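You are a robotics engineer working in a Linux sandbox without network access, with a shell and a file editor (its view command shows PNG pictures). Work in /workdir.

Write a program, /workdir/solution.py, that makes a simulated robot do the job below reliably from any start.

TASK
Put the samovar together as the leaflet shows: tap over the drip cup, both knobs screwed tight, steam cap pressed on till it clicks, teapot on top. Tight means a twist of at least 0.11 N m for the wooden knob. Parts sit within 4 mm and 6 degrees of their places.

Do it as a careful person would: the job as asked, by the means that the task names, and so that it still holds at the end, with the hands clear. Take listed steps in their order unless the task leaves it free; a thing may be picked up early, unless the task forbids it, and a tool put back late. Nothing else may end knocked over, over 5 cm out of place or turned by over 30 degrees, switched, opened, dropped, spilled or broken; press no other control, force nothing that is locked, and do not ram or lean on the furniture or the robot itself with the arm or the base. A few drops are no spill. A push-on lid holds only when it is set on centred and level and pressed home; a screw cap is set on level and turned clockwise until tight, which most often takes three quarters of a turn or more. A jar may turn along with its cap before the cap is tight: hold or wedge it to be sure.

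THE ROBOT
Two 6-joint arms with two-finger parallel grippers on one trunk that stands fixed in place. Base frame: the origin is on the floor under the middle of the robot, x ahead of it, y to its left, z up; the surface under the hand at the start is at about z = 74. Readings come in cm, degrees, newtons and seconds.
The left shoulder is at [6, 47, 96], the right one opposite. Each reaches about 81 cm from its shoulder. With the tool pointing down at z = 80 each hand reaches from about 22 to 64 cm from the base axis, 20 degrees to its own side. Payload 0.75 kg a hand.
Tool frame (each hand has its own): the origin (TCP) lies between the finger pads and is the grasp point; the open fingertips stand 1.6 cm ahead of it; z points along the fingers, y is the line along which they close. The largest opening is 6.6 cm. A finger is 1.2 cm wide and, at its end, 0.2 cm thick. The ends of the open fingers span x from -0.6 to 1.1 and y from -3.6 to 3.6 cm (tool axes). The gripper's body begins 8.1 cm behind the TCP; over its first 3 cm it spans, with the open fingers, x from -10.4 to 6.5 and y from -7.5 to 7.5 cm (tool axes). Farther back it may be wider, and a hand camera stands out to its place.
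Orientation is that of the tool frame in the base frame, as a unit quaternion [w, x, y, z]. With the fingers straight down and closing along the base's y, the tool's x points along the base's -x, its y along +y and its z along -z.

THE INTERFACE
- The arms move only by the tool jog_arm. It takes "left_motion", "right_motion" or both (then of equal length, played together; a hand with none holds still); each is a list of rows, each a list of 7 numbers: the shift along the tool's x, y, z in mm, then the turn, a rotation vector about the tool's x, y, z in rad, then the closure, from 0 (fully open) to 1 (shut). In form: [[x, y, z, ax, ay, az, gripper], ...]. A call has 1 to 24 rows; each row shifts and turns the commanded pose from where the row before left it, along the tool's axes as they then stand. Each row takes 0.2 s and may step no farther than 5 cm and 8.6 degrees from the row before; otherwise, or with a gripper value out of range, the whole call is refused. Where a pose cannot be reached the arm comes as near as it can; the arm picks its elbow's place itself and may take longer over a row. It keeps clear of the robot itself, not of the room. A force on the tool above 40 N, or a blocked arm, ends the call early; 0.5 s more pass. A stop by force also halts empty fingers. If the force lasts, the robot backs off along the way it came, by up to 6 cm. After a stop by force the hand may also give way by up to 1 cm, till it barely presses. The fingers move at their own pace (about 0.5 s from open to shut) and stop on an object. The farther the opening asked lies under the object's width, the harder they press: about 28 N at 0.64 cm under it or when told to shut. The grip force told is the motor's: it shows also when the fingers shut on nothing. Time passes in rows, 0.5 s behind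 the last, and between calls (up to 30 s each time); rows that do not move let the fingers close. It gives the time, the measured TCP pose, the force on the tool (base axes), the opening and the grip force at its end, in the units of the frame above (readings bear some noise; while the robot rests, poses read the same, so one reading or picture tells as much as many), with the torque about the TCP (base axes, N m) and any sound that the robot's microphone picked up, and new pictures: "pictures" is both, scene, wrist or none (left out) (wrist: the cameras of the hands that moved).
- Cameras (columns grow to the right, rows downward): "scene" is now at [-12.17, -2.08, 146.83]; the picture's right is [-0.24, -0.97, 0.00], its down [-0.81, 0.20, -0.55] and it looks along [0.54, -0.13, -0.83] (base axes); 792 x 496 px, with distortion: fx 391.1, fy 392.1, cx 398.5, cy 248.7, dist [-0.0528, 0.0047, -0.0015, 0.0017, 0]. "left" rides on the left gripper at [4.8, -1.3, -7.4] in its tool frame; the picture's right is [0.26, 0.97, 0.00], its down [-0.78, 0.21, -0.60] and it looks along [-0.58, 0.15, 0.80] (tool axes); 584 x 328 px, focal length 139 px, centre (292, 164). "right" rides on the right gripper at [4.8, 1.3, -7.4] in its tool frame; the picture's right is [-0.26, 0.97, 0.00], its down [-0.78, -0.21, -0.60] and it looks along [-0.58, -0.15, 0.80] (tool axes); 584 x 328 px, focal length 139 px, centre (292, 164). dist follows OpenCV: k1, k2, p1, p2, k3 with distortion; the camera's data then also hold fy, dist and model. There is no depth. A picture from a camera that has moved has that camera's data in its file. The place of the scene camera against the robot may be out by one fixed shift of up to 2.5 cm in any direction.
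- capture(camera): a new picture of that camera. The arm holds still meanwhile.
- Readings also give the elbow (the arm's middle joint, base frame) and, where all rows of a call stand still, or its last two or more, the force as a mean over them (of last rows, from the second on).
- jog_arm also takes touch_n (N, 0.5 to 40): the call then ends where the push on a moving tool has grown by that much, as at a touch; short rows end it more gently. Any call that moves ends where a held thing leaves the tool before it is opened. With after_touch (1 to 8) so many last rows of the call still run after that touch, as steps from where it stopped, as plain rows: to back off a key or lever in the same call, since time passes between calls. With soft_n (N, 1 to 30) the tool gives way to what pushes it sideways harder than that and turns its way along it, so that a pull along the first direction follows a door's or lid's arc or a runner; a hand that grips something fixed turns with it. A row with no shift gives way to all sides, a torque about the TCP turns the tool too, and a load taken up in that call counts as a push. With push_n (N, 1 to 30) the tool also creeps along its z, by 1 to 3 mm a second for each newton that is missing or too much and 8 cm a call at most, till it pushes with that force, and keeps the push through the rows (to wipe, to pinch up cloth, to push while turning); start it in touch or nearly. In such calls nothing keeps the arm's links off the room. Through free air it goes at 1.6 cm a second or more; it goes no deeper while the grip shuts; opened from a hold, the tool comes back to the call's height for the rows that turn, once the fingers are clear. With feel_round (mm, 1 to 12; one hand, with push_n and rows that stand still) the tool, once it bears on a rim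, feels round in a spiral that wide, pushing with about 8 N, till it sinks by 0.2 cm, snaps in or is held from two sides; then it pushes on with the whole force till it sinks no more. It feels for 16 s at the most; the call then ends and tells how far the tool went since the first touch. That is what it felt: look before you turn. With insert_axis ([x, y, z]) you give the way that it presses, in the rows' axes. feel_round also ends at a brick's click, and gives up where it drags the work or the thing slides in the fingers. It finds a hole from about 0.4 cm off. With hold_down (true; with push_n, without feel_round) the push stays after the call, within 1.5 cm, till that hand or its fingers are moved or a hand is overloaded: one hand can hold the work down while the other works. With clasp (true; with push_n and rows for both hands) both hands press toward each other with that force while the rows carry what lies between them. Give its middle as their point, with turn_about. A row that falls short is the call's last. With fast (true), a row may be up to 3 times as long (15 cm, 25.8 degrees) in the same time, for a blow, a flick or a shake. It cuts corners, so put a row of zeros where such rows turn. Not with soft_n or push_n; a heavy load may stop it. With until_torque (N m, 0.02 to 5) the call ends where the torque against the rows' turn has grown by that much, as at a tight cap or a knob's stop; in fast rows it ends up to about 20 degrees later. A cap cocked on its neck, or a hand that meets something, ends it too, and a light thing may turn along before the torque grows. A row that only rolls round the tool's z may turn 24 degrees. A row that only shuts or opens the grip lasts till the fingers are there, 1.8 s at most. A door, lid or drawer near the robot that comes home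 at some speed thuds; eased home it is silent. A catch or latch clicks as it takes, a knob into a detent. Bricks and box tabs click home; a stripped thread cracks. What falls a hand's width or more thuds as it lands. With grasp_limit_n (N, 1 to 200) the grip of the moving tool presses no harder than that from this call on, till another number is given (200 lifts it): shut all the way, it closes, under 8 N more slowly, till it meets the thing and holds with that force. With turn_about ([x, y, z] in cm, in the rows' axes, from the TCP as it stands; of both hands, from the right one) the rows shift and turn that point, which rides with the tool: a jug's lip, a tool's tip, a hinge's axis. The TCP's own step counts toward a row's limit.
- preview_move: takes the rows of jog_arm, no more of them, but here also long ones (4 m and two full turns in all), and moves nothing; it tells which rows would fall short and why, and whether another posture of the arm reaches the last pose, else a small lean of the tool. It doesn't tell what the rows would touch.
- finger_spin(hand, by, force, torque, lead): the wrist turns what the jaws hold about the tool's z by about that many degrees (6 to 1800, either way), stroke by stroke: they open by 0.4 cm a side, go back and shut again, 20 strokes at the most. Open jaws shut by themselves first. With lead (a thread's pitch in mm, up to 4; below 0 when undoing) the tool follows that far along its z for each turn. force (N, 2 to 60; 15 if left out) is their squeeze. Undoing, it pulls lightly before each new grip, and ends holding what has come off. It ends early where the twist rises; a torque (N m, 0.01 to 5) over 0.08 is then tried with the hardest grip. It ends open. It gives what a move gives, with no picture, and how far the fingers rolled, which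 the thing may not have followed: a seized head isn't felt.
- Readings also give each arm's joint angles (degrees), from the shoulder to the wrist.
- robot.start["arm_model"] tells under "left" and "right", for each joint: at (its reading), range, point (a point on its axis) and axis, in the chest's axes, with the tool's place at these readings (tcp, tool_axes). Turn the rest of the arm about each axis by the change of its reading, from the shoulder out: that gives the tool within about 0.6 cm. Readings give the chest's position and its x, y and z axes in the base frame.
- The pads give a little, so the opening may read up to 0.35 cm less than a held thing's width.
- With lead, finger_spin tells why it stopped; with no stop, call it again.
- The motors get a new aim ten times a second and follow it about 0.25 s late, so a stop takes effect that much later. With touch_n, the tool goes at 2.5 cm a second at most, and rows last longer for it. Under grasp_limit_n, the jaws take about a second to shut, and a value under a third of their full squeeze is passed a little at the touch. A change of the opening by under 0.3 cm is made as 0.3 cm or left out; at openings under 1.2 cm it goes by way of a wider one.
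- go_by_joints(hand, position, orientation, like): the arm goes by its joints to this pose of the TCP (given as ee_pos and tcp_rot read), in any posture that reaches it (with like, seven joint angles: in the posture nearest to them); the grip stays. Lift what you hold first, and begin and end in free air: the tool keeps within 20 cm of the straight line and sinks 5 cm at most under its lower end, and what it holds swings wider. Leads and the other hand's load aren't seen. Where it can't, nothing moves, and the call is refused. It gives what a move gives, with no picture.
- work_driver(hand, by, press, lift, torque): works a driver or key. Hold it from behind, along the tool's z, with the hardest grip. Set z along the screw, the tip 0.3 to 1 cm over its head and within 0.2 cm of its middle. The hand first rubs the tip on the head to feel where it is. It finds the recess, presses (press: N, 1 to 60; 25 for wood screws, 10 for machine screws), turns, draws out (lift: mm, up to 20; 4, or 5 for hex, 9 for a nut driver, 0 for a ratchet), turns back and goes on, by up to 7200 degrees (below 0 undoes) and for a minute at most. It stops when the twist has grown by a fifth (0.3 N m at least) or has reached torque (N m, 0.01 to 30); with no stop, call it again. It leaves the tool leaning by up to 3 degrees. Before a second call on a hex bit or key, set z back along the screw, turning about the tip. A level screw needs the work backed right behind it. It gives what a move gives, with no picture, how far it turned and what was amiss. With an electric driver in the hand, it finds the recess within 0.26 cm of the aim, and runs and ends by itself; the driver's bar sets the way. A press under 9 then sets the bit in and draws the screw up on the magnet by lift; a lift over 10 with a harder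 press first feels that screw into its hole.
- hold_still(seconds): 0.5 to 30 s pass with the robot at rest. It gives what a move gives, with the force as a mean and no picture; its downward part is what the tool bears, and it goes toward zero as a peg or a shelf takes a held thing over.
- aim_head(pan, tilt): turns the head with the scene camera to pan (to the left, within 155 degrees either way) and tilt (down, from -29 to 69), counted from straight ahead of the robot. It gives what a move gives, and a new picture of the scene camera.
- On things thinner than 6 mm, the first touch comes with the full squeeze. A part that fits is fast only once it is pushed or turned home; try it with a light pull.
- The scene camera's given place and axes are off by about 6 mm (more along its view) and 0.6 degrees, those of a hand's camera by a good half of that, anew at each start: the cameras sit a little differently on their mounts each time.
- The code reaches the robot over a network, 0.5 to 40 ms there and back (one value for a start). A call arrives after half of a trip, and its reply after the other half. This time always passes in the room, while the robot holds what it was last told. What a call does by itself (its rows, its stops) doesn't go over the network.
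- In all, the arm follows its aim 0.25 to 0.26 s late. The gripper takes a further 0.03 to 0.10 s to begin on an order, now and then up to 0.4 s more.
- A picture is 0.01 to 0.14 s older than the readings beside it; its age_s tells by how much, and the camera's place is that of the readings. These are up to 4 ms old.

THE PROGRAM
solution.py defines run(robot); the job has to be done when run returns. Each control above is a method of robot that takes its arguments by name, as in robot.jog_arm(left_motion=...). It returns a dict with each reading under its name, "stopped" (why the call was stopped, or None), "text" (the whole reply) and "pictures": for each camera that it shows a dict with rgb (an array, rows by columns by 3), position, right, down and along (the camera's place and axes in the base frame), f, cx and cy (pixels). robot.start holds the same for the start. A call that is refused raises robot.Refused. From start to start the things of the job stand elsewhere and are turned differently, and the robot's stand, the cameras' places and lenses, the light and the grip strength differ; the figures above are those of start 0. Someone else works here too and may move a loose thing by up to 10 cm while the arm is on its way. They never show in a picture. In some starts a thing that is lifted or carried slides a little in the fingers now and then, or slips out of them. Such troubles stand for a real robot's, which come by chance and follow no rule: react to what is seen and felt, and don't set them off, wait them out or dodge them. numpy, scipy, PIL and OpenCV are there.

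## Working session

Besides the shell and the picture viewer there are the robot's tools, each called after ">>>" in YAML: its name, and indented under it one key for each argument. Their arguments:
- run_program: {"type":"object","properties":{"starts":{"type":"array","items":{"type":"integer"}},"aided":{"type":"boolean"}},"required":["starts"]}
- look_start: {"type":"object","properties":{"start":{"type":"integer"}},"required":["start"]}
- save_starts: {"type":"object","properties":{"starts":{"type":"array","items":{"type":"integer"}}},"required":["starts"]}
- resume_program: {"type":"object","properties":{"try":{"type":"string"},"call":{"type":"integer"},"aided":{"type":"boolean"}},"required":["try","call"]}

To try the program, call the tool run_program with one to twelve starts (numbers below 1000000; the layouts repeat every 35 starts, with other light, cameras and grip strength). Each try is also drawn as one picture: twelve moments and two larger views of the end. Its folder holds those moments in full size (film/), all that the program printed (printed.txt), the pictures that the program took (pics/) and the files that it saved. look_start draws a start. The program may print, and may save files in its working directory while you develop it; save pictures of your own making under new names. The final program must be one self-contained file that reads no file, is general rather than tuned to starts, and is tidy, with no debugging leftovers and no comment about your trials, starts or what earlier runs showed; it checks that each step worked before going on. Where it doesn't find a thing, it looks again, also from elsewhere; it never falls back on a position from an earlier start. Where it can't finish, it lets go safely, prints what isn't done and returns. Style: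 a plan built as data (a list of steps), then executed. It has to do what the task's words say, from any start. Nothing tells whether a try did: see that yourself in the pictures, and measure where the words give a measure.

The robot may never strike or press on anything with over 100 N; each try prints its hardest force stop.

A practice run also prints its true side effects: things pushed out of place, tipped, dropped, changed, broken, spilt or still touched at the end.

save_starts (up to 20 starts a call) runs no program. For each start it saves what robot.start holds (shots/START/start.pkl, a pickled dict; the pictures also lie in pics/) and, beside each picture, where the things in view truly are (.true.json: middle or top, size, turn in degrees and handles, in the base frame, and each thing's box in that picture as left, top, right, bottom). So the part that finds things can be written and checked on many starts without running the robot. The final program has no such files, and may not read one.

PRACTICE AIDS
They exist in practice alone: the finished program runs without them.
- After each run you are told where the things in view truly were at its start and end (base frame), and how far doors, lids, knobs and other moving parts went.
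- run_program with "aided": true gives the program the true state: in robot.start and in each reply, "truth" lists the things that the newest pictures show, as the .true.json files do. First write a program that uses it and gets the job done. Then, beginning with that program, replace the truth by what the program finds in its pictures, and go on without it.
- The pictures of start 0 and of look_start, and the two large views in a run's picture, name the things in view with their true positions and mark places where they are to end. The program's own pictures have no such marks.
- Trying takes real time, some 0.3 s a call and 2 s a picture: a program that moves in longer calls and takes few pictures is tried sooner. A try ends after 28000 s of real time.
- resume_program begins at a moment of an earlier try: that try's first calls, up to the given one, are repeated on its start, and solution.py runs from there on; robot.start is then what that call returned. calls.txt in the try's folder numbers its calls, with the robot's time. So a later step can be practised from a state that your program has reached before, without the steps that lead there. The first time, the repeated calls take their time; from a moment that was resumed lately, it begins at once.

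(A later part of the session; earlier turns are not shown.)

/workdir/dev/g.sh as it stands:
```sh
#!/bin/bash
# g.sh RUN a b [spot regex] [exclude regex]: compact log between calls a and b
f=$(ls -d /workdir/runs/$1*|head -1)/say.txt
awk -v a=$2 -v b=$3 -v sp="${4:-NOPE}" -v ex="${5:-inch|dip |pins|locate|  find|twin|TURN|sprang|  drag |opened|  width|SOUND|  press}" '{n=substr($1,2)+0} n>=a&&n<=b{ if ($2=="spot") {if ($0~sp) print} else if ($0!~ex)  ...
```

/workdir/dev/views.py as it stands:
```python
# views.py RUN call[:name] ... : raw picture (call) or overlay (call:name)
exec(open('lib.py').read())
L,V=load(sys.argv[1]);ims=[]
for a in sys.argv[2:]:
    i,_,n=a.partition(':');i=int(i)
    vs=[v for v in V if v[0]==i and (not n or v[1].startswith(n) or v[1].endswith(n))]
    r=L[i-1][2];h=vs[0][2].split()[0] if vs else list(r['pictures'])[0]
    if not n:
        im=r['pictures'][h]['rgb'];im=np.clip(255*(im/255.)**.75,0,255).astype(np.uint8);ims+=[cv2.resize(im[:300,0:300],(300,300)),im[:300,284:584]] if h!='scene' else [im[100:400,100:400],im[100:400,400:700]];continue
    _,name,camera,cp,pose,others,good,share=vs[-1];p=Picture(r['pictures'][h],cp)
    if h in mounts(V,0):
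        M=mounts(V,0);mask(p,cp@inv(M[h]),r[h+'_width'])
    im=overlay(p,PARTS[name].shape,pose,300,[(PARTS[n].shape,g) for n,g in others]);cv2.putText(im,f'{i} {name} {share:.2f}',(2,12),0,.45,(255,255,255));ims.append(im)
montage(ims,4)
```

>>> run_program:
  starts: [236,237,247,248,249,250,251,252,253,254,255,256]
  aided: true

```text
start 236: the program ran to its end; ended at 483 s after 199 calls; force stops 0; side effects: none; picture: runs/057_start236/film.png
truly, at the start (base frame, cm): samovar foot middle [42.0, 8.9, 77.1], turned -95.0 degrees; ash pan middle [26.5, -5.4, 75.0], turned 6.0 degrees; iron grate middle [34.6, -13.7, 75.4], turned 2.0 degrees; samovar urn middle [52.8, 33.6, 82.9], turned -93.0 degrees; ring lid middle [53.6, -8.9, 75.7], turned -96.0 degrees; samovar crown middle [50.4, -27.5, 76.2], turned 165.0 degrees; small teapot middle [35.8, -37.9, 77.9], turned -77.0 degrees; small teapot lid middle [35.8, -24.8, 75.6], turned 4.0 degrees; tap key middle [29.4, 50.5, 77.1], turned -158.0 degrees; wooden knob middle [44.2, 52.1, 75.2], turned 149.0 degrees; wooden knob middle [24.5, 6.1, 75.2], turned 37.0 degrees; steam cap middle [25.9, 14.4, 75.0], turned 35.0 degrees; key block middle [30.0, 41.0, 75.1], turned -90.0 degrees
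truly, at the end (base frame, cm): samovar foot middle [42.0, 8.9, 77.1], turned -95.0 degrees; ash pan middle [26.5, -5.4, 75.0], turned 6.0 degrees; iron grate middle [34.6, -13.7, 75.4], turned 2.0 degrees; samovar urn middle [51.2, 42.2, 81.8], turned -100.0 degrees; ring lid middle [53.6, -8.9, 75.7], turned -96.0 degrees; samovar crown middle [50.4, -27.5, 76.2], turned 165.0 degrees; small teapot middle [35.8, -37.9, 77.9], turned -77.0 degrees; small teapot lid middle [35.8, -24.8, 75.6], turned 4.0 degrees; tap key middle [29.4, 50.5, 77.1], turned -158.0 degrees; wooden knob middle [44.2, 52.1, 75.2], turned 149.0 degrees; wooden knob middle [24.5, 6.1, 75.2], turned 37.0 degrees; steam cap middle [44.7, 29.6, 74.9], turned 172.0 degrees; key block middle [30.0, 41.0, 75.1], turned -90.0 degrees
IN HAND 69 0 1
AT SEAT 74 0
 fell ([44.3, 18.9, 75.0], 180)
IN HAND 116 179 2
AT SEAT 120 179
 fell ([44.7, 29.6, 74.9], 90)
154 the urn does not show where it was
199 not in sight: urn

start 237: the program ran to its end; ended at 853 s after 384 calls; force stops 0; side effects: sam vent is still touched; picture: runs/057_start237/film.png
truly, at the start (base frame, cm): samovar foot middle [49.0, 10.6, 77.1], turned -89.0 degrees; ash pan middle [29.9, 12.4, 75.0], turned 132.0 degrees; iron grate middle [36.6, -10.0, 75.4], turned 8.0 degrees; samovar urn middle [52.8, 38.4, 82.9], turned 0.0 degrees; ring lid middle [51.7, -7.6, 75.7], turned 12.0 degrees; samovar crown middle [59.5, -33.5, 76.2], turned 42.0 degrees; small teapot middle [40.4, -34.1, 77.9], turned -33.0 degrees; small teapot lid middle [30.6, -20.5, 75.6], turned 87.0 degrees; tap key middle [32.0, 56.4, 77.1], turned -10.0 degrees; wooden knob middle [29.2, 49.7, 75.2], turned -92.0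 degrees; wooden knob middle [35.9, 22.0, 75.2], turned 138.0 degrees; steam cap middle [42.8, -22.3, 75.0], turned 116.0 degrees; key block middle [35.0, 46.0, 75.1], turned -90.0 degrees
truly, at the end (base frame, cm): samovar foot middle [49.0, 10.6, 77.1], turned -89.0 degrees; ash pan middle [29.9, 12.4, 75.0], turned 132.0 degrees; iron grate middle [36.6, -10.0, 75.4], turned 8.0 degrees; samovar urn middle [52.8, 38.4, 82.9], turned 0.0 degrees; ring lid middle [52.1, -7.2, 75.7], turned 12.0 degrees; samovar crown middle [41.3, -18.4, 76.2], turned 168.0 degrees; small teapot middle [40.4, -34.1, 77.9], turned -33.0 degrees; small teapot lid middle [30.6, -20.5, 75.6], turned 87.0 degrees; tap key middle [32.0, 56.4, 77.1], turned -10.0 degrees; wooden knob middle [29.2, 49.7, 75.2], turned -92.0 degrees; wooden knob middle [35.9, 22.0, 75.2], turned 138.0 degrees; steam cap middle [30.4, 0.3, 97.3], turned 165.0 degrees; key block middle [35.0, 46.0, 75.1], turned -90.0 degrees
IN HAND 31 0 1
AT SEAT 35 1
 fell ([44.5, -13.4, 74.9], 90)
73 the hand does not get at the steam cap
IN HAND 100 89 89
AT SEAT 103 2
 fell ([49.1, -21.2, 74.9], 90)
IN HAND 182 1 1
AT SEAT 184 0
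 fell ([48.1, -32.7, 74.9], 90)
IN HAND 259 90 89
AT SEAT 262 6
 fell ([52.3, -35.2, 74.9], 90)
IN HAND 381 90 89
AT SEAT 384 1

start 247: the program ran to its end; ended at 1285 s after 840 calls; force stops 0; side effects: none; picture: runs/057_start247/film.png
truly, at the start (base frame, cm): samovar foot middle [49.6, -2.6, 77.1], turned -88.0 degrees; ash pan middle [32.8, -11.9, 75.0], turned 178.0 degrees; iron grate middle [36.8, -23.7, 75.4], turned -104.0 degrees; samovar urn middle [50.0, 19.9, 82.9], turned -12.0 degrees; ring lid middle [50.8, -21.4, 75.7], turned -88.0 degrees; samovar crown middle [54.7, -38.9, 76.2], turned -33.0 degrees; small teapot middle [33.4, -41.8, 77.9], turned -105.0 degrees; small teapot lid middle [25.4, -24.1, 75.6], turned 157.0 degrees; tap key middle [29.8, 22.7, 77.1], turned 121.0 degrees; wooden knob middle [22.4, -5.9, 75.2], turned -169.0 degrees; wooden knob middle [30.1, 10.4, 75.2], turned 43.0 degrees; steam cap middle [24.3, -13.5, 75.0], turned 35.0 degrees; key block middle [30.0, 31.0, 75.1], turned -90.0 degrees
truly, at the end (base frame, cm): samovar foot middle [31.8, 0.1, 77.1], turned -88.0 degrees; samovar urn middle [34.0, 0.3, 88.3], turned -88.0 degrees; ring lid middle [37.6, 0.3, 93.5], turned -90.0 degrees; samovar crown middle [37.8, 0.3, 97.4], turned -19.0 degrees; small teapot middle [37.7, 0.5, 102.3], turned -88.0 degrees; small teapot lid middle [37.7, 0.5, 107.2], turned 69.0 degrees; tap key middle [25.5, 0.0, 86.7], turned 92.0 degrees; wooden knob middle [37.6, -5.9, 94.6], turned 75.0 degrees; wooden knob middle [37.6, 6.5, 94.6], turned 61.0 degrees; steam cap middle [31.8, 0.2, 93.9], turned -54.0 degrees; key block middle [30.0, 31.0, 75.1], turned -90.0 degrees
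teapot: the teapot has moved
The samovar is put together.

start 248: the program ran to its end; ended at 1644 s after 1035 calls; force stops 0; side effects: none; picture: runs/057_start248/film.png
truly, at the start (base frame, cm): samovar foot middle [46.6, -2.3, 77.1], turned -112.0 degrees; ash pan middle [39.5, -17.6, 75.0], turned -112.0 degrees; iron grate middle [36.6, -27.4, 75.4], turned 103.0 degrees; samovar urn middle [60.1, 28.1, 82.9], turned -149.0 degrees; ring lid middle [54.3, -26.5, 75.7], turned 95.0 degrees; samovar crown middle [53.2, -44.4, 76.2], turned -100.0 degrees; small teapot middle [38.5, -47.0, 77.9], turned -74.0 degrees; small teapot lid middle [27.2, -16.3, 75.6], turned 125.0 degrees; tap key middle [36.4, 11.7, 77.1], turned -43.0 degrees; wooden knob middle [33.6, 21.5, 75.2], turned 122.0 degrees; wooden knob middle [28.7, 18.6, 75.2], turned 63.0 degrees; steam cap middle [29.6, -4.7, 75.0], turned -16.0 degrees; key block middle [30.0, 31.0, 75.1], turned -90.0 degrees
truly, at the end (base frame, cm): samovar foot middle [31.1, 4.6, 77.1], turned -113.0 degrees; samovar urn middle [33.1, 3.7, 88.3], turned -115.0 degrees; ring lid middle [36.5, 2.0, 93.5], turned -115.0 degrees; samovar crown middle [36.4, 2.1, 97.4], turned 36.0 degrees; small teapot middle [36.5, 2.0, 102.3], turned -114.0 degrees; small teapot lid middle [36.5, 2.1, 107.2], turned 11.0 degrees; tap key middle [25.3, 7.3, 86.7], turned -115.0 degrees; wooden knob middle [39.1, 7.7, 94.6], turned -113.0 degrees; wooden knob middle [33.9, -3.6, 94.6], turned 37.0 degrees; steam cap middle [31.2, 4.5, 93.9], turned -171.0 degrees; key block middle [30.0, 31.0, 75.1], turned -90.0 degrees
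The samovar is put together.

start 249: the program ran to its end; ended at 1352 s after 883 calls; force stops 0; side effects: none; picture: runs/057_start249/film.png
truly, at the start (base frame, cm): samovar foot middle [58.5, 12.5, 77.1], turned -77.0 degrees; ash pan middle [36.0, 0.6, 75.0], turned 161.0 degrees; iron grate middle [28.3, -15.7, 75.4], turned -56.0 degrees; samovar urn middle [53.6, 38.7, 82.9], turned -173.0 degrees; ring lid middle [51.8, -7.0, 75.7], turned 99.0 degrees; samovar crown middle [51.5, -24.5, 76.2], turned 113.0 degrees; small teapot middle [35.4, -31.7, 77.9], turned 117.0 degrees; small teapot lid middle [47.8, -44.4, 75.6], turned 104.0 degrees; tap key middle [32.9, 48.4, 77.1], turned 40.0 degrees; wooden knob middle [30.9, 22.3, 75.2], turned -166.0 degrees; wooden knob middle [27.7, 14.8, 75.2], turned -142.0 degrees; steam cap middle [40.8, 18.9, 75.0], turned 122.0 degrees; key block middle [30.0, 41.0, 75.1], turned -90.0 degrees
truly, at the end (base frame, cm): samovar foot middle [27.1, 1.1, 77.1], turned -33.0 degrees; samovar urn middle [28.3, 3.0, 88.3], turned -35.0 degrees; ring lid middle [30.4, 6.1, 93.5], turned -36.0 degrees; samovar crown middle [30.4, 6.1, 97.4], turned -135.0 degrees; small teapot middle [30.4, 6.2, 102.3], turned -35.0 degrees; small teapot lid middle [30.4, 6.2, 107.2], turned -80.0 degrees; tap key middle [23.4, -4.0, 86.7], turned -34.0 degrees; wooden knob middle [35.4, 2.5, 94.6], turned -56.0 degrees; wooden knob middle [25.4, 9.7, 94.6], turned 157.0 degrees; steam cap middle [27.0, 1.4, 93.9], turned 100.0 degrees; key block middle [30.0, 41.0, 75.1], turned -90.0 degrees
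grate: not in sight: teapot
The samovar is put together.

start 250: the program ran to its end; ended at 1194 s after 534 calls; force stops 0; side effects: none; picture: runs/057_start250/film.png
truly, at the start (base frame, cm): samovar foot middle [46.5, 1.3, 77.1], turned -85.0 degrees; ash pan middle [26.0, -23.1, 75.0], turned 78.0 degrees; iron grate middle [37.3, -23.8, 75.4], turned -71.0 degrees; samovar urn middle [69.0, 26.7, 82.9], turned 148.0 degrees; ring lid middle [55.6, -19.4, 75.7], turned -99.0 degrees; samovar crown middle [52.2, -39.5, 76.2], turned -47.0 degrees; small teapot middle [36.1, -41.7, 77.9], turned -131.0 degrees; small teapot lid middle [28.4, -3.5, 75.6], turned -112.0 degrees; tap key middle [39.4, 15.4, 77.1], turned -49.0 degrees; wooden knob middle [31.7, 13.0, 75.2], turned -119.0 degrees; wooden knob middle [25.8, -12.1, 75.2], turned -147.0 degrees; steam cap middle [25.5, 24.1, 75.0], turned 178.0 degrees; key block middle [30.0, 36.0, 75.1], turned -90.0 degrees
truly, at the end (base frame, cm): samovar foot middle [31.3, -0.7, 77.1], turned -85.0 degrees; iron grate middle [37.3, -0.2, 79.8], turned -174.0 degrees; samovar urn middle [49.2, 17.1, 82.8], turned 30.0 degrees; ring lid middle [55.6, -19.4, 75.7], turned -99.0 degrees; samovar crown middle [52.2, -39.5, 76.2], turned -47.0 degrees; small teapot middle [36.1, -41.7, 77.9], turned -131.0 degrees; small teapot lid middle [53.3, 40.0, 75.6], turned -74.0 degrees; wooden knob middle [44.4, 32.6, 75.8], turned 68.0 degrees; wooden knob middle [45.7, -27.5, 75.8], turned 75.0 degrees; steam cap middle [25.5, 24.1, 75.0], turned 178.0 degrees; key block middle [30.0, 36.0, 75.1], turned -90.0 degrees
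urn: the urn is not where it was left
urn: the urn does not show where it was
urn: not in sight: urn
urn: the urn does not show where it was
urn: not in sight: urn
urn: the urn does not show where it was
urn: not in sight: urn
urn: not in sight: urn
urn: not in sight: urn
urn: the urn does not show where it was
Not done: urn, tap key, ring lid, first knob, second knob, steam cap, crown, teapot, teapot lid

start 251: the program ran to its end; ended at 1348 s after 897 calls; force stops 0; side effects: none; picture: runs/057_start251/film.png
truly, at the start (base frame, cm): samovar foot middle [49.4, 4.0, 77.1], turned -103.0 degrees; ash pan middle [38.9, -8.9, 75.0], turned 88.0 degrees; iron grate middle [40.8, -18.3, 75.4], turned -151.0 degrees; samovar urn middle [58.8, 33.2, 82.9], turned 123.0 degrees; ring lid middle [60.4, -18.4, 75.7], turned -103.0 degrees; samovar crown middle [62.2, -36.6, 76.2], turned -98.0 degrees; small teapot middle [47.0, -47.4, 77.9], turned -55.0 degrees; small teapot lid middle [37.8, -29.5, 75.6], turned 24.0 degrees; tap key middle [31.2, 5.4, 77.1], turned 154.0 degrees; wooden knob middle [32.9, 0.4, 75.2], turned 20.0 degrees; wooden knob middle [35.1, 25.1, 75.2], turned -35.0 degrees; steam cap middle [32.2, -14.3, 75.0], turned -27.0 degrees; key block middle [35.0, 36.0, 75.1], turned -90.0 degrees
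truly, at the end (base frame, cm): samovar foot middle [32.6, 3.3, 77.1], turned -103.0 degrees; samovar urn middle [34.6, 2.8, 88.3], turned -102.0 degrees; ring lid middle [38.2, 2.2, 93.5], turned -104.0 degrees; samovar crown middle [38.2, 2.0, 97.4], turned -24.0 degrees; small teapot middle [38.4, 2.1, 102.3], turned -102.0 degrees; small teapot lid middle [38.4, 2.2, 107.2], turned -124.0 degrees; tap key middle [26.3, 4.6, 86.7], turned 77.0 degrees; wooden knob middle [36.7, -3.9, 94.6], turned -91.0 degrees; wooden knob middle [39.8, 8.2, 94.6], turned 74.0 degrees; steam cap middle [32.6, 3.6, 93.9], turned -99.0 degrees; key block middle [35.0, 36.0, 75.1], turned -90.0 degrees
The samovar is put together.

start 252: the program ran to its end; ended at 1219 s after 804 calls; force stops 0; side effects: none; picture: runs/057_start252/film.png
truly, at the start (base frame, cm): samovar foot middle [41.2, 2.4, 77.1], turned -82.0 degrees; ash pan middle [62.0, 2.9, 75.0], turned 79.0 degrees; iron grate middle [36.2, -19.1, 75.4], turned 154.0 degrees; samovar urn middle [50.9, 27.4, 82.9], turned -176.0 degrees; ring lid middle [52.4, -17.2, 75.7], turned -104.0 degrees; samovar crown middle [51.2, -36.5, 76.2], turned -123.0 degrees; small teapot middle [36.3, -41.8, 77.9], turned 112.0 degrees; small teapot lid middle [30.5, -28.4, 75.6], turned 5.0 degrees; tap key middle [42.5, 46.3, 77.1], turned -52.0 degrees; wooden knob middle [28.2, 26.7, 75.2], turned 52.0 degrees; wooden knob middle [33.8, -10.9, 75.2], turned 12.0 degrees; steam cap middle [29.9, 21.0, 75.0], turned 130.0 degrees; key block middle [30.0, 36.0, 75.1], turned -90.0 degrees
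truly, at the end (base frame, cm): samovar foot middle [30.9, 1.0, 77.1], turned -81.0 degrees; samovar urn middle [33.1, 1.3, 88.3], turned -82.0 degrees; ring lid middle [36.7, 1.8, 93.5], turned -82.0 degrees; samovar crown middle [36.8, 1.8, 97.4], turned -161.0 degrees; small teapot middle [36.8, 1.6, 102.3], turned -82.0 degrees; small teapot lid middle [36.7, 1.6, 107.2], turned -77.0 degrees; tap key middle [24.7, 0.1, 86.7], turned -82.0 degrees; wooden knob middle [35.9, 7.9, 94.6], turned 115.0 degrees; wooden knob middle [37.6, -4.4, 94.6], turned 89.0 degrees; steam cap middle [31.0, 0.9, 93.9], turned -147.0 degrees; key block middle [30.0, 36.0, 75.1], turned -90.0 degrees
ash pan: not in sight: urn
The samovar is put together.

start 253: the program ran to its end; ended at 1822 s after 1169 calls; force stops 0; side effects: none; picture: runs/057_start253/film.png
truly, at the start (base frame, cm): samovar foot middle [64.0, 14.4, 77.1], turned 123.0 degrees; ash pan middle [38.7, -34.0, 75.0], turned 58.0 degrees; iron grate middle [43.0, 3.8, 75.4], turned 151.0 degrees; samovar urn middle [69.0, 45.3, 82.9], turned -163.0 degrees; ring lid middle [67.5, -12.2, 75.7], turned 94.0 degrees; samovar crown middle [61.7, -38.5, 76.2], turned 4.0 degrees; small teapot middle [48.7, -38.9, 77.9], turned -90.0 degrees; small teapot lid middle [43.9, -11.9, 75.6], turned 16.0 degrees; tap key middle [49.6, 50.0, 77.1], turned -4.0 degrees; wooden knob middle [32.9, -12.7, 75.2], turned -60.0 degrees; wooden knob middle [42.4, 28.3, 75.2], turned 92.0 degrees; steam cap middle [40.2, -4.5, 75.0], turned 54.0 degrees; key block middle [40.0, 41.0, 75.1], turned -90.0 degrees
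truly, at the end (base frame, cm): samovar foot middle [45.0, 9.8, 77.1], turned 93.0 degrees; samovar urn middle [42.9, 9.7, 88.3], turned 92.0 degrees; ring lid middle [39.3, 9.6, 93.5], turned 91.0 degrees; samovar crown middle [39.2, 9.6, 97.4], turned -8.0 degrees; small teapot middle [39.2, 9.5, 102.3], turned 91.0 degrees; small teapot lid middle [39.2, 9.6, 107.2], turned -42.0 degrees; tap key middle [51.4, 10.0, 86.7], turned 92.0 degrees; wooden knob middle [39.2, 15.8, 94.6], turned -98.0 degrees; wooden knob middle [39.5, 3.4, 94.6], turned -112.0 degrees; steam cap middle [45.1, 9.7, 93.9], turned 92.0 degrees; key block middle [40.0, 41.0, 75.1], turned -90.0 degrees
steam cap: the steam cap does not click
The samovar is put together.

start 254: the program ran to its end; ended at 1503 s after 949 calls; force stops 0; side effects: none; picture: runs/057_start254/film.png
truly, at the start (base frame, cm): samovar foot middle [57.5, 12.1, 77.1], turned -89.0 degrees; ash pan middle [40.0, -26.8, 75.0], turned -159.0 degrees; iron grate middle [39.5, -13.5, 75.4], turned -15.0 degrees; samovar urn middle [59.3, 36.2, 82.9], turned 104.0 degrees; ring lid middle [59.9, -11.5, 75.7], turned -167.0 degrees; samovar crown middle [57.3, -29.5, 76.2], turned -125.0 degrees; small teapot middle [37.0, -36.5, 77.9], turned 179.0 degrees; small teapot lid middle [36.6, -3.2, 75.6], turned 154.0 degrees; tap key middle [34.5, 31.7, 77.1], turned -30.0 degrees; wooden knob middle [40.8, 19.5, 75.2], turned 20.0 degrees; wooden knob middle [38.4, 54.3, 75.2], turned 77.0 degrees; steam cap middle [29.5, -9.5, 75.0], turned 27.0 degrees; key block middle [35.0, 41.0, 75.1], turned -90.0 degrees
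truly, at the end (base frame, cm): samovar foot middle [30.5, 1.5, 77.1], turned -90.0 degrees; samovar urn middle [32.7, 1.4, 88.3], turned -89.0 degrees; ring lid middle [36.5, 1.5, 93.5], turned -89.0 degrees; samovar crown middle [36.4, 1.5, 97.4], turned -95.0 degrees; small teapot middle [36.5, 1.4, 102.3], turned -89.0 degrees; small teapot lid middle [36.4, 1.5, 107.2], turned -9.0 degrees; tap key middle [24.3, 1.2, 86.7], turned -89.0 degrees; wooden knob middle [36.6, -4.7, 94.6], turned 82.0 degrees; wooden knob middle [36.4, 7.7, 94.6], turned -116.0 degrees; steam cap middle [30.7, 1.4, 93.9], turned -68.0 degrees; key block middle [35.0, 41.0, 75.1], turned -90.0 degrees
The samovar is put together.

start 255: the program ran to its end; ended at 1274 s after 875 calls; force stops 0; side effects: none; picture: runs/057_start255/film.png
truly, at the start (base frame, cm): samovar foot middle [46.8, 6.3, 77.1], turned -96.0 degrees; ash pan middle [26.1, -5.5, 75.0], turned 49.0 degrees; iron grate middle [35.8, -12.2, 75.4], turned 115.0 degrees; samovar urn middle [53.6, 34.1, 82.9], turned -76.0 degrees; ring lid middle [51.6, -13.8, 75.7], turned -91.0 degrees; samovar crown middle [54.7, -31.4, 76.2], turned 55.0 degrees; small teapot middle [32.6, -37.3, 77.9], turned 156.0 degrees; small teapot lid middle [29.7, -21.5, 75.6], turned -82.0 degrees; tap key middle [32.7, 48.9, 77.1], turned -77.0 degrees; wooden knob middle [30.6, 21.9, 75.2], turned -173.0 degrees; wooden knob middle [26.9, 8.8, 75.2], turned -147.0 degrees; steam cap middle [27.4, -13.4, 75.0], turned 129.0 degrees; key block middle [30.0, 41.0, 75.1], turned -90.0 degrees
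truly, at the end (base frame, cm): samovar foot middle [30.6, 2.1, 77.1], turned -96.0 degrees; samovar urn middle [32.7, 1.9, 88.3], turned -97.0 degrees; ring lid middle [36.4, 1.6, 93.5], turned -96.0 degrees; samovar crown middle [36.4, 1.4, 97.4], turned 159.0 degrees; small teapot middle [36.6, 1.5, 102.3], turned -96.0 degrees; small teapot lid middle [36.6, 1.5, 107.2], turned -178.0 degrees; tap key middle [24.3, 2.9, 86.7], turned -98.0 degrees; wooden knob middle [37.1, 7.7, 94.6], turned -154.0 degrees; wooden knob middle [35.7, -4.6, 94.6], turned -47.0 degrees; steam cap middle [30.7, 2.2, 93.9], turned 62.0 degrees; key block middle [30.0, 41.0, 75.1], turned -90.0 degrees
The samovar is put together.

start 256: the program ran to its end; ended at 1446 s after 922 calls; force stops 0; side effects: none; picture: runs/057_start256/film.png
truly, at the start (base frame, cm): samovar foot middle [43.1, -4.0, 77.1], turned -90.0 degrees; ash pan middle [60.7, 1.1, 75.0], turned -16.0 degrees; iron grate middle [36.1, -17.9, 75.4], turned 61.0 degrees; samovar urn middle [54.8, 29.7, 82.9], turned 114.0 degrees; ring lid middle [51.7, -24.7, 75.7], turned 12.0 degrees; samovar crown middle [52.0, -42.2, 76.2], turned -165.0 degrees; small teapot middle [37.5, -52.6, 77.9], turned -65.0 degrees; small teapot lid middle [35.1, -36.6, 75.6], turned -37.0 degrees; tap key middle [30.2, 43.2, 77.1], turned 80.0 degrees; wooden knob middle [30.7, 16.2, 75.2], turned -51.0 degrees; wooden knob middle [25.9, -10.2, 75.2], turned 145.0 degrees; steam cap middle [51.5, 6.6, 75.0], turned 15.0 degrees; key block middle [30.0, 31.0, 75.1], turned -90.0 degrees
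truly, at the end (base frame, cm): samovar foot middle [30.6, 2.3, 77.1], turned -90.0 degrees; samovar urn middle [32.7, 2.4, 88.3], turned -92.0 degrees; ring lid middle [36.5, 2.2, 93.5], turned -92.0 degrees; samovar crown middle [36.5, 2.2, 97.4], turned -38.0 degrees; small teapot middle [36.6, 2.4, 102.3], turned -92.0 degrees; small teapot lid middle [36.6, 2.4, 107.2], turned 99.0 degrees; tap key middle [24.2, 2.7, 86.7], turned -91.0 degrees; wooden knob middle [36.7, 8.4, 94.6], turned 73.0 degrees; wooden knob middle [36.3, -4.0, 94.6], turned 102.0 degrees; steam cap middle [30.7, 2.4, 93.9], turned 85.0 degrees; key block middle [30.0, 31.0, 75.1], turned -90.0 degrees
foot: the left arm was stopped: stopped in row 14 (left hand): the held thing left the tool; the commanded pose is now the measured one
grate: the grate does not show where it was
tap key: the left arm was stopped: stopped in row 5 (left hand): the held thing left the tool; the commanded pose is now the measured one
The samovar is put together.
```

```bash
cd /workdir/dev; cat fin.py; python3 fin.py 057
```

```text
# fin.py RUN: final true misfits from the last truth in the log
exec(open('lib.py').read())
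for d in sorted(glob.glob('/workdir/runs/'+sys.argv[1]+'*')):
    try: L,V=pickle.load(open(d+'/log.pkl','rb'))
    except: continue
    T={}
    for l in L[-60:]:
        if l:
            for t in l[2].get('truth',[]): T[t['name']]=t
    P={TN[n]:(tpose(t),t) for n,t in T.items() if n in TN};out=[]
    for n,on in (('urn','foot'),('tap key','urn'),('ring lid','urn'),('crown','ring lid'),('teapot','crown'),('teapot','urn'),('teapot lid','teapot')):
        if n in P and on in P:
            o=inv(P[on][0])@P[n][0];s=STEPS[n].seat
            out.append(f"{n[-6:]}/{on[-4:]} {norm(o[:2,3]-s[:2]):.2f} z{o[2,3]-s[2]:.1f} y{heading(o[:3,0]):.0f} t{P[n][1]['tilt']}")
    print(d[-3:],' | '.join(out))
236 urn/foot 33.90 z-6.5 y-5 t43 | ap key/urn 15.11 z-3.1 y-58 t0 | ng lid/urn 50.46 z-11.3 y4 t0 | crown/ lid 18.87 z-3.4 y-99 t0 | teapot/rown 17.91 z-3.2 y118 t0 | teapot/urn 81.67 z-2.1 y23 t0 | ot lid/apot 13.06 z-7.3 y81 t0
237 urn/foot 31.57 z-5.4 y89 t0 | ap key/urn 33.65 z-4.2 y-10 t0 | ng lid/urn 49.40 z-12.4 y12 t0 | crown/ lid 15.56 z-3.4 y156 t0 | teapot/rown 15.70 z-3.2 y159 t0 | teapot/urn 77.28 z-3.2 y-33 t0 | ot lid/apot 16.72 z-7.3 y120 t0
247 urn/foot 0.16 z-0.0 y0 t0 | ap key/urn 0.06 z0.0 y180 t0 | ng lid/urn 0.24 z0.0 y-2 t0 | crown/ lid 0.20 z-0.0 y71 t0 | teapot/rown 0.27 z0.0 y-69 t0 | teapot/urn 0.15 z15.8 y0 t0 | ot lid/apot 0.04 z-0.1 y157 t0
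248 urn/foot 0.20 z-0.0 y-2 t0 | ap key/urn 0.14 z0.0 y0 t0 | ng lid/urn 0.10 z0.0 y0 t0 | crown/ lid 0.14 z-0.0 y151 t0 | teapot/rown 0.13 z0.0 y-150 t0 | teapot/urn 0.06 z15.8 y1 t0 | ot lid/apot 0.06 z-0.1 y125 t0
249 urn/foot 0.18 z-0.0 y-2 t0 | ap key/urn 0.09 z0.0 y1 t0 | ng lid/urn 0.08 z0.0 y-1 t0 | crown/ lid 0.00 z-0.0 y-99 t0 | teapot/rown 0.13 z0.0 y100 t0 | teapot/urn 0.16 z15.8 y0 t0 | ot lid/apot 0.04 z-0.1 y-45 t0
250 urn/foot 22.93 z-5.5 y115 t11 | ap key/urn 16.45 z-3.5 y137 t81 | ng lid/urn 40.65 z-12.3 y-129 t0 | crown/ lid 20.39 z-3.4 y52 t0 | teapot/rown 16.22 z-3.2 y-84 t0 | teapot/urn 63.05 z-3.1 y-161 t0 | ot lid/apot 83.45 z-7.3 y57 t0
251 urn/foot 0.05 z-0.0 y1 t0 | ap key/urn 0.06 z0.0 y179 t0 | ng lid/urn 0.22 z0.0 y-2 t0 | crown/ lid 0.20 z-0.0 y80 t0 | teapot/rown 0.25 z0.0 y-78 t0 | teapot/urn 0.16 z15.8 y-0 t0 | ot lid/apot 0.06 z-0.1 y-22 t0
252 urn/foot 0.17 z-0.0 y-1 t0 | ap key/urn 0.04 z0.0 y-0 t0 | ng lid/urn 0.17 z0.0 y-0 t0 | crown/ lid 0.10 z-0.0 y-79 t0 | teapot/rown 0.16 z0.0 y79 t0 | teapot/urn 0.20 z15.8 y-0 t0 | ot lid/apot 0.10 z-0.1 y5 t0
253 urn/foot 0.08 z0.0 y-1 t0 | ap key/urn 0.06 z-0.0 y-0 t0 | ng lid/urn 0.20 z-0.0 y-1 t0 | crown/ lid 0.10 z-0.0 y-99 t0 | teapot/rown 0.14 z0.0 y99 t0 | teapot/urn 0.15 z15.8 y-1 t0 | ot lid/apot 0.14 z-0.1 y-133 t0
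254 urn/foot 0.10 z-0.0 y1 t0 | ap key/urn 0.07 z0.0 y-0 t0 | ng lid/urn 0.03 z0.0 y-0 t0 | crown/ lid 0.10 z-0.0 y-6 t0 | teapot/rown 0.11 z0.0 y6 t0 | teapot/urn 0.02 z15.8 y-0 t0 | ot lid/apot 0.11 z-0.1 y80 t0
255 urn/foot 0.05 z0.0 y-1 t0 | ap key/urn 0.03 z-0.0 y-1 t0 | ng lid/urn 0.18 z-0.0 y1 t0 | crown/ lid 0.20 z-0.0 y-105 t0 | teapot/rown 0.25 z0.0 y105 t0 | teapot/urn 0.17 z15.8 y1 t0 | ot lid/apot 0.05 z-0.1 y-82 t0
256 urn/foot 0.03 z0.0 y-2 t0 | ap key/urn 0.06 z-0.0 y1 t0 | ng lid/urn 0.07 z-0.0 y0 t0 | crown/ lid 0.00 z-0.0 y54 t0 | teapot/rown 0.27 z0.0 y-54 t0 | teapot/urn 0.21 z15.8 y0 t0 | ot lid/apot 0.05 z-0.1 y-169 t0
```

```bash
cd /workdir/dev; grep "LEG\|SLIDE\|TROUBLE\|STEP" /workdir/runs/057_start250/say.txt | sed 's/  */ /g' | cut -c1-150 | head -24; grep "LEG\|SLIDE\|TROUBLE\|inspected" /workdir/runs/057_start236/say.txt | sed 's/np.float64//g; s/  */ /g' | cut -c1-170
```

```text
[3] STEP foot t 4.8
[17] LEG tap key left cost 6.3 False [40. 15. 74.] -> [47. 21. 74.] yaw -149 lean 0 tilt 0
[43] LEG first knob right cost 13.5 False [ 28. -11. 75.] -> [ 34. -14. 75.] yaw 95 lean 92 tilt 2
[72] LEG first knob right cost 8.5 False [ 34. -12. 75.] -> [ 46. -28. 74.] yaw -44 lean 0 tilt 45
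[103] LEG second knob left cost 11.4 False [33. 14. 75.] -> [43. 30. 75.] yaw -104 lean 92 tilt 2
[134] LEG second knob left cost 6.7 False [44. 30. 75.] -> [45. 32. 74.] yaw -128 lean 0 tilt 45
[164] LEG teapot lid left cost 6.4 False [29. -4. 74.] -> [53. 40. 74.] yaw 38 lean 0 tilt 10
[193] SLIDE foot left cost 0.5 True [52.7 1.47 73.97] yaw -86 -> [38. 0. 73.97] yaw -85 tilt 20
[216] STEP ash pan t 394.8
[216] LEG ash pan right cost 1.7 True [ 26. -23. 74.] -> [38. -1. 76.] yaw -160 lean 0 tilt 0
[259] STEP grate t 469.9
[259] LEG grate right cost 0.7 True [ 38. -24. 74.] -> [38. -0. 78.] yaw -100 lean 1 tilt 10
[290] STEP urn t 511.5
[290] SLIDE urn left cost 0.4 True [67.28 23.34 74.01] yaw 147 -> [57.28 29.34 74.01] yaw 147 tilt 30
[310] LEG urn left cost 10.8 False [58. 29. 74.] -> [47. 21. 74.] yaw 31 lean 0 tilt 30
[359] TROUBLE the urn is not where it was left
[361] STEP urn t 630.6
[363] LEG urn left cost 2.9 True [48. 22. 74.] -> [38. -0. 79.] yaw -86 lean 0 tilt 40
[370] TROUBLE the urn does not show where it was
[374] STEP urn t 688.5
[376] LEG urn left cost 3.0 True [48. 22. 74.] -> [38. -0. 79.] yaw -86 lean 0 tilt 40
[379] TROUBLE not in sight: urn
[380] STEP urn t 700.9
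[384] LEG urn left cost 2.8 True [48. 21. 74.] -> [38. -0. 79.] yaw -86 lean 0 tilt 40
[17] LEG steam cap left cost 6.5 False [26. 14. 74.] -> [38. 26. 74.] yaw -59 lean 0 tilt 10
[47] inspected (0, 0, (0.83)) (89, 165, (0.5)) (89, 105, (0.49)) (89, -75, (0.48)) (89, -165, (0.45)) TRUE z [74.0, 76.1] c [37.7, 26.5, 75.0] tilt 0 yaw -23.0 belief-err
[52] inspected (0, 0, (1.64)) (89, 135, (0.99)) (89, 165, (0.97)) (89, 150, (0.97)) (89, 105, (0.95)) TRUE z [74.0, 76.1] c [37.7, 26.5, 75.0] tilt 0 yaw -23.0 belief-err
[56] inspected (0, 0, (2.44)) (89, 45, (1.37)) (89, 105, (1.37)) (89, 150, (1.34)) (89, 135, (1.34)) TRUE z [74.0, 76.1] c [37.7, 26.5, 75.0] tilt 0 yaw -23.0 belief-err 
[86] inspected (0, 0, (0.83)) (89, -150, (0.56)) (89, -135, (0.56)) (89, -165, (0.56)) (89, 120, (0.53)) TRUE z [74.0, 76.1] c [44.3, 18.9, 75.0] tilt 180 yaw -154.0 beli
[91] inspected (0, 0, (1.64)) (89, 135, (1.07)) (89, -150, (1.05)) (89, -165, (1.04)) (89, -75, (1.04)) TRUE z [74.0, 76.1] c [44.3, 18.9, 75.0] tilt 180 yaw -154.0 belie
[94] inspected (0, 0, (2.43)) (89, 135, (1.59)) (89, -45, (1.48)) (89, -75, (1.46)) (89, -135, (1.45)) TRUE z [74.0, 76.1] c [44.3, 18.9, 75.0] tilt 180 yaw -154.0 belief
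[139] inspected (89, -105, (0.73)) (89, -90, (0.55)) (89, 0, (0.54)) (0, 0, (0.49)) (89, -15, (0.41)) TRUE z [73.8, 76.1] c [44.7, 29.6, 74.9] tilt 90 yaw 172.0 belief-er
[145] inspected (89, -105, (1.42)) (89, -90, (1.21)) (0, 0, (0.97)) (89, 0, (0.96)) (89, -15, (0.9)) TRUE z [73.8, 76.1] c [44.7, 29.6, 74.9] tilt 90 yaw 172.0 belief-err
[148] inspected (89, -105, (2.22)) (89, -90, (2.01)) (0, 0, (1.61)) (89, -15, (1.45)) (89, 0, (1.43)) TRUE z [73.8, 76.1] c [44.7, 29.6, 74.9] tilt 90 yaw 172.0 belief-er
[148] LEG urn left cost 11.1 False [57. 33. 74.] -> [59. 50. 74.] yaw -79 lean 0 tilt 30
[154] TROUBLE the urn does not show where it was
[199] TROUBLE not in sight: urn
```

```bash
cd /workdir/dev; ./g.sh 057_start250 17 44 'tap key' | cut -c1-170; grep -n "tap key" /workdir/runs/057_start250/say.txt | awk -F'[][]' '$2>44 && $2<362' | sed 's/  */ /g' | cut -c1-150 | awk 'NR%3==1' | head -30; ./g.sh 057_start250 310 361 'urn' | cut -c1-170
```

```text
[17] turn teapot True 0.3
[17] turn ring lid True -1.6
[17] LEG tap key left cost 6.3 False [40. 15. 74.] -> [47. 21. 74.] yaw -149 lean 0 tilt 0
[21] turn urn False -0.0
[21] spot tap key ok d19 sh0.71 n80/80 sur0.4 [-0.08 -0.02 0.04] [-0.3 0.3 -1.4] tf [-0.31 0.39 -0.09] yaw 1 tilt 0
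[21] turn ring lid False -0.0
[23] turn urn False 0.1
[23] spot tap key ok d16 sh0.61 n87/85 sur0.1 [0. -0.01 0.01] [-0.1 0.1 -0.8] tf [-0.43 0.4 -0.06] yaw 1 tilt 0
[23] turn ring lid False -0.0
[24] pick tap key left miss [0.08 -0.05 -0.1 -0. 0. 0.] [-43.4 35.22 90.5 0.76 55.59 5.15] T c [39.4, 15.4, 77.1] tilt 0 yaw -49.0 be [0.45 -0.41 0.05]
[29] turn urn True 0.2
[29] spot tap key ok d13 sh0.51 n47/49 sur0.3 [0.07 -0.01 0.01] [-0.5 -0.9 0.1] tf [-0.49 0.44 -0.05] yaw 0 tilt 0
[29] turn teapot True 0.5
[29] in hand [-0.11 0.01 0.03 -0.16 -0.68 -0.01] T c [39.4, 15.4, 80.0] tilt 0 yaw -49.0 be [0.49 -0.44 0.05]
[29] safe way True
[32] spot tap key ok d13 sh0.52 n48/48 sur0.4 [-0.05 0.02 0.05] [-0.1 0.7 0.1] tf [-0.34 0.48 -0.16] yaw 1 tilt 0
[32] turn ring lid False 0.1
[34] spot tap key ok d13 sh0.49 n48/48 sur0.1 [0.01 0.02 0.03] [-0.2 0.2 0.2] tf [-0.43 0.48 -0.15] yaw 0 tilt 1
[34] turn ring lid False 0.1
[35] settled [0.21 -0.24 0.62 -0.5 -0.47 0.16] T c [46.8, 21.2, 77.6] tilt 1 yaw -148.0 be [0.37 -0.45 0.17]
[39] down [0.15 -0.12 0.13 -0.15 0.03 0.25]
[43] spot tap key ok d19 sh0.64 n72/71 sur0.4 [0.04 0.03 0.01] [0.3 0.2 0.9] tf [-0.34 0.4 -0.06] yaw -0 tilt 0
[43] turn ring lid True -0.1
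[43] placed tap key [0.17 -0.11 0. 0.04 0.03 0.31] T c [46.8, 21.3, 77.1] tilt 0 yaw -148.0 be [0.33 -0.42 0.05]
[43] LEG first knob right cost 13.5 False [28. -11. 75.] -> [34. -14. 75.] yaw 95 lean 92 tilt 2
260:[140] spot tap key ok d23 sh0.76 n76/76 sur0.0 [ 0.01 -0.02 0.02] [ 0. -0.1 -0.3] true-fit [-0.34 0.33 -0.07] yaw 1 tilt 0
281:[155] spot tap key ok d17 sh0.64 n67/67 sur0.5 [ 0.01 -0.04 -0.04] [-0.4 0.1 -0.5] true-fit [-0.33 0.35 -0.02] yaw 1 tilt 0
[310] turn urn True -8.8
[310] spot urn ok d27 sh0.59 n253/265 sur1.1 [0.46 -0.19 0.01] [0.2 -0.3 -8.1] tf [-0.39 0.18 -0.02] yaw 8 tilt 0
[310] turn ring lid True -0.1
[310] dragged [0.7 -0.59 0. 0.07 -0.07 -7.99] T c [59.7, 32.1, 82.9] tilt 0 yaw 147.0 be [0.35 -0.16 0.01]
[310] LEG urn left cost 10.8 False [58. 29. 74.] -> [47. 21. 74.] yaw 31 lean 0 tilt 30
[313] turn urn False -0.0
[313] spot urn ok d28 sh0.60 n226/224 sur0.3 [0.03 -0.05 -0.] [0.2 0.1 -0.] tf [-0.38 0.21 -0.01] yaw 8 tilt 0
[315] turn urn False -0.1
[315] spot urn ok d25 sh0.64 n210/210 sur0.2 [0.04 -0.02 -0.01] [0.1 -0.2 -0.1] tf [-0.4 0.19 -0.] yaw 8 tilt 0
[317] pick urn left miss [0. 0.02 0.05 0. -0. -0.] [-24.58 26.11 88.31 22.12 41.82 -42.41] T c [59.7, 32.1, 82.9] tilt 0 yaw 147.0 be [0.37 -0.17 0.01]
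[322] turn urn False 0.1
[322] spot urn ok d22 sh0.51 n160/162 sur0.2 [0.04 -0.02 -0.04] [0.2 -0.2 0.1] tf [-0.37 0.2 0.03] yaw 8 tilt 0
[322] in hand [-0.09 0.01 0.01 -0.07 -0.43 0.04] T c [59.7, 32.0, 85.7] tilt 0 yaw 147.0 be [0.37 -0.2 -0.01]
[322] NO safe way
[327] turn urn False 0.0
[327] spot urn ok d22 sh0.58 n158/155 sur1.8 [-0.17 -0.55 -0.14] [-2.2 0.5 0.] tf [-0.36 0.56 0.12] yaw 1 tilt 2
[329] turn urn False -1.0
[329] spot urn ok d22 sh0.56 n158/156 sur1.4 [-0.09 -0.05 -0.06] [-0.3 0.3 -1.] tf [-0.33 0.41 -0.04] yaw 1 tilt 0
[341] settled [0.54 -0.42 0.94 -0.45 -1.18 -0.12] T c [48.9, 18.0, 83.7] tilt 3 yaw 31.0 be [0.56 -0.68 0.14]
[352] down [0.01 -2.18 0.22 -1.49 -0.52 -1.31]
[356] turn urn False -0.1
[356] spot urn BAD d27 sh0.21 n242/244 sur3.5 [0.44 -0.06 0.25] [-0.8 0.6 -0.4] tf [0. 1.57 -0.35] yaw 1 tilt 11
[356] turn ring lid False 0.2
[356] turn urn False -1.1
[356] spot urn BAD d27 sh0.24 n246/243 sur6.8 [0.78 0.64 0.47] [0.5 -0.1 0.4] tf [-0.39 0.92 -0.57] yaw -0 tilt 11
[356] turn urn False -0.0
[356] spot urn BAD d27 sh0.18 n247/243 sur1.4 [0.13 -0.09 0.06] [0. 0.8 -0.1] tf [0.27 1.65 -0.17] yaw 0 tilt 11
[356] UNCONFIRMED urn
[359] turn teapot True 0.1
[359] turn ring lid True -0.5
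[359] TROUBLE the urn is not where it was left
[361] STEP urn t 630.6
```

```bash
cd /workdir/dev; cat tr.py; python3 tr.py 057_start236 138 155 left urn
```

```text
# tr.py RUN a b hand name...: true poses call by call
exec(open('lib.py').read())
L,V=load(sys.argv[1]);h=sys.argv[4]
for i in range(int(sys.argv[2]),int(sys.argv[3])+1):
    r=L[i-1][2];T=[t for t in r.get('truth',[]) if any(n in t['name'] for n in sys.argv[5:])]
    print(i,r[h+'_ee_pos'],r[h+'_contact_force'],r[h+'_width'],*[(t['centre'],t['tilt'],int(t['yaw'])) for t in T],r.get('heard') or '')
138 [44.68, 30.4, 80.84] [-1.0, 1.0, 2.0] 3.84 ([51.2, 42.2, 81.8], 43, -100) 
139 [44.68, 30.4, 80.84] [-1.0, 1.0, 2.0] 3.84 ([51.2, 42.2, 81.8], 43, -100) 
140 [44.68, 30.4, 80.84] [-0.3, -0.1, -0.2] 3.84 ([51.2, 42.2, 81.8], 43, -100) 
141 [40.93, 31.42, 84.98] [2.0, -2.1, -1.6] 3.84 ([51.2, 42.2, 81.8], 43, -100) 
142 [41.9, 31.52, 83.08] [0.0, 0.2, 1.4] 3.84 ([51.2, 42.2, 81.8], 43, -100) 
143 [43.16, 30.79, 81.95] [-2.7, 1.6, 0.4] 3.84 ([51.2, 42.2, 81.8], 43, -100) 
144 [44.47, 30.25, 80.8] [-1.6, 1.0, 0.1] 3.84 ([51.2, 42.2, 81.8], 43, -100) 
145 [44.47, 30.25, 80.8] [-1.6, 1.0, 0.1] 3.84 ([51.2, 42.2, 81.8], 43, -100) 
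146 [44.47, 30.25, 80.8] [-2.4, 0.8, -0.3] 3.84 ([51.2, 42.2, 81.8], 43, -100) 
147 [44.4, 29.73, 80.79] [-2.5, 0.9, 0.8] 3.84 ([51.2, 42.2, 81.8], 43, -100) 
148 [44.4, 29.73, 80.79] [-2.5, 0.9, 0.8] 3.84 ([51.2, 42.2, 81.8], 43, -100) 
149 [44.4, 29.73, 80.79] [0.3, 1.4, 1.2] 6.6 ([51.2, 42.2, 81.8], 43, -100) 
150 [40.81, 31.22, 88.71] [2.2, -1.8, -0.7] 6.6 ([51.2, 42.2, 81.8], 43, -100) 
151 [48.38, 30.85, 93.44] [0.4, -0.5, -1.4] 6.6 ([51.2, 42.2, 81.8], 43, -100) 
152 [56.55, 33.66, 100.9] [1.2, -0.2, -1.3] 6.6 ([51.2, 42.2, 81.8], 43, -100) 
153 [56.65, 33.73, 97.04] [-0.3, 0.4, 1.3] 6.6 ([51.2, 42.2, 81.8], 43, -100) 
154 [56.65, 33.73, 97.04] [-0.3, 0.4, 1.3] 6.6 ([51.2, 42.2, 81.8], 43, -100) 
155 [26.09, 47.18, 108.85] [0.3, -1.0, 1.0] 6.6 ([51.2, 42.2, 81.8], 43, -100) 
```

```bash
cd /workdir/dev; grep -n "^URN\|^FOOT\|^TEAPOT =\|^LID =" -A5 src/50_parts.py | cut -c1-190; grep -n "^def apply" -A4 src/10_geometry.py; python3 tr.py 057_start236 116 134 left urn | cut -c1-120; python3 views.py 057_start236 "56:steam cap" "86:steam cap" "91:steam cap" "94:steam cap"
```

```text
77:FOOT = Shape(
78-    6.2, plate_edges() + [ring(4.25, 6.2, WARM, -1), ring(4.2, 6.2, BRIGHT, 1), ring(3.6, 6.2, DARK),
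79-                          ring(2.66, 3.02, WARM, at=CUP)],
80-    [(0, 0, 4.25, 3.8, 6.2, 3.55), (0, 0, 4.25, 1.7, 3.8, 2.8), (0, 0, 6.3, 0, 1.7), (0, -8, 2.4, .8, 1.4),
81-     (0, -11.5, 2.4, .8, 1.4), (*CUP, 2.7, 0, 3.1)] + [(x, y, 2.2, 0, 1.7) for x in (-4.4, 4.4) for y in (-4.4, 4.4)],
82-    opaque=[(0, 0, 3.4, 1.8, 6.1), (0, 0, 4.1, 1.8, 5.5), (*CUP, 2.3, 1.5, 2.8)])
--
89:URN = Shape(
90-    17.8, [ring(8.05, 12.96, WARM, -1), ring(7.45, 12.96, DARK), ring(2.47, 17.8, BRIGHT), ring(2.1, 17.8, DARK),
91-           ring(1.16, 6.5, WARM, at=SOCKET), ring(.67, 6.5, DARK, at=SOCKET)],
92-    [(0, 0, 8.4, 4, 13), (0, 0, 6.8, 1.5, 4), (0, 0, 3.4, 0, 1.5), (0, 0, 2.4, 13, 17.8, 2.1), (0, -9.5, 1.2, 4.4, 5.6),
93-     (*SOCKET, 1.15, 3.5, 6.5), (0, -14, .7, 4.2, 5.5), (0, -15.1, .6, 2.2, 5)]
94-    + [(s * x, y, 1.3, 7.5, top) for s in (1, -1) for x, top in ((9.4, 9.5), (11.3, 11.4)) for y in (-2.2, 0, 2.2)],
--
101:LID = Shape(
102-    3.4, [ring(8.1, .9, WARM), ring(7.56, 1, LINE), ring(3.97, 1, LINE), ring(2.55, 3.4, DARK), ring(.27, 1.84, DARK, at=NIPPLE)],
103-    [(0, 0, 8.1, 0, 1, 2.55), (0, 0, 2.95, 1, 3.4, 2.55), (*NIPPLE, .5, 1, 1.9)] + [(*at, .3, 1, 1.7) for at in STUDS],
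104-    opaque=[(0, 0, 2.45, 1, 3.3), (0, 0, 2.9, 1.1, 2.9)], outlines=lambda eye: stud_outlines(eye, ()))
105-LID_RINGS = Shape(3.4, LID.edges[:-1], LID.solid, LID.opaque)
106-KNOB = Shape(
--
119:TEAPOT = Shape(
120-    7.9, [ring(2.78, 7.95, BRIGHT, -1), ring(2.34, 7.91, DARK, 1), ring(2.37, 6.8, DARK, -1)],
121-    [(0, 0, 4.55, 2, 5.4), (0, 0, 3.4, 0, 2), (0, 0, 3.7, 5.4, 6.3), (0, 0, 2.7, 6.3, 7.9, 2.24), (5.3, 0, 1, 2.5, 4.5),
122-     (6.8, 0, 1.1, 4, 7.8), (-4.8, 0, .9, 2.4, 6.9), (-6.5, 0, 1, 2.8, 6.9)],
123-    opaque=[(0, 0, 1.9, 1, 6), (0, 0, 4.2, 2.6, 5.2)], outlines=teapot_outline)
124-TEAPOT_LID = Shape(
22:def apply(pose, points):
23-    return points @ np.swapaxes(pose[..., :3, :3], -1, -2) + pose[..., None, :3, 3]
24-
25-
26-def nudge(pose, step):
116 [45.3, 20.09, 79.53] [1.7, -0.5, -1.9] 1.63 ([51.2, 42.2, 81.8], 42, -100) 
117 [38.3, 17.9, 78.45] [-2.7, 2.0, 0.8] 1.63 ([51.2, 42.2, 81.8], 43, -100) 
118 [38.5, 8.34, 79.71] [2.8, -4.5, -1.3] 1.63 ([51.2, 42.2, 81.8], 43, -100) 
119 [31.59, 5.51, 97.91] [1.2, -3.2, 0.3] 1.63 ([51.2, 42.2, 81.8], 43, -100) 
120 [31.59, 5.51, 97.91] [1.2, -3.2, 0.3] 1.63 ([51.2, 42.2, 81.8], 43, -100) 
121 [40.24, 7.96, 87.21] [-2.5, 3.0, 0.9] 1.63 ([51.2, 42.2, 81.8], 43, -100) 
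122 [38.84, 14.93, 88.99] [2.5, -1.5, -0.6] 1.63 ([51.2, 42.2, 81.8], 43, -100) 
123 [40.28, 20.26, 87.26] [-2.9, 2.1, -1.0] 1.63 ([51.2, 42.2, 81.8], 43, -100) 
124 [44.32, 26.04, 88.03] [-2.9, 1.8, -0.7] 1.63 ([51.2, 42.2, 81.8], 43, -100) 
125 [44.32, 26.04, 88.02] [-0.9, 0.8, -0.8] 5.04 ([51.2, 42.2, 81.8], 43, -100) thud
126 [44.32, 26.04, 88.02] [-0.8, 0.3, 0.5] 5.04 ([51.2, 42.2, 81.8], 43, -100) 
127 [44.32, 26.04, 88.02] [-0.8, 0.3, 0.5] 5.04 ([51.2, 42.2, 81.8], 43, -100) 
128 [44.32, 26.03, 88.02] [0.4, -0.7, -0.5] 6.53 ([51.2, 42.2, 81.8], 43, -100) 
129 [44.39, 25.89, 92.76] [1.0, -0.6, -1.5] 6.53 ([51.2, 42.2, 81.8], 43, -100) 
130 [38.37, 39.78, 104.44] [2.3, -1.2, 0.5] 6.53 ([51.2, 42.2, 81.8], 43, -100) 
131 [26.06, 47.08, 108.97] [1.7, 0.2, 2.5] 6.53 ([51.2, 42.2, 81.8], 43, -100) 
132 [26.06, 47.08, 108.97] [1.7, 0.2, 2.5] 6.53 ([51.2, 42.2, 81.8], 43, -100) 
133 [31.68, 35.88, 105.3] [-1.5, 0.9, -1.1] 6.53 ([51.2, 42.2, 81.8], 43, -100) 
134 [30.89, 21.98, 99.97] [-1.3, 1.7, -0.4] 6.53 ([51.2, 42.2, 81.8], 43, -100) 
```

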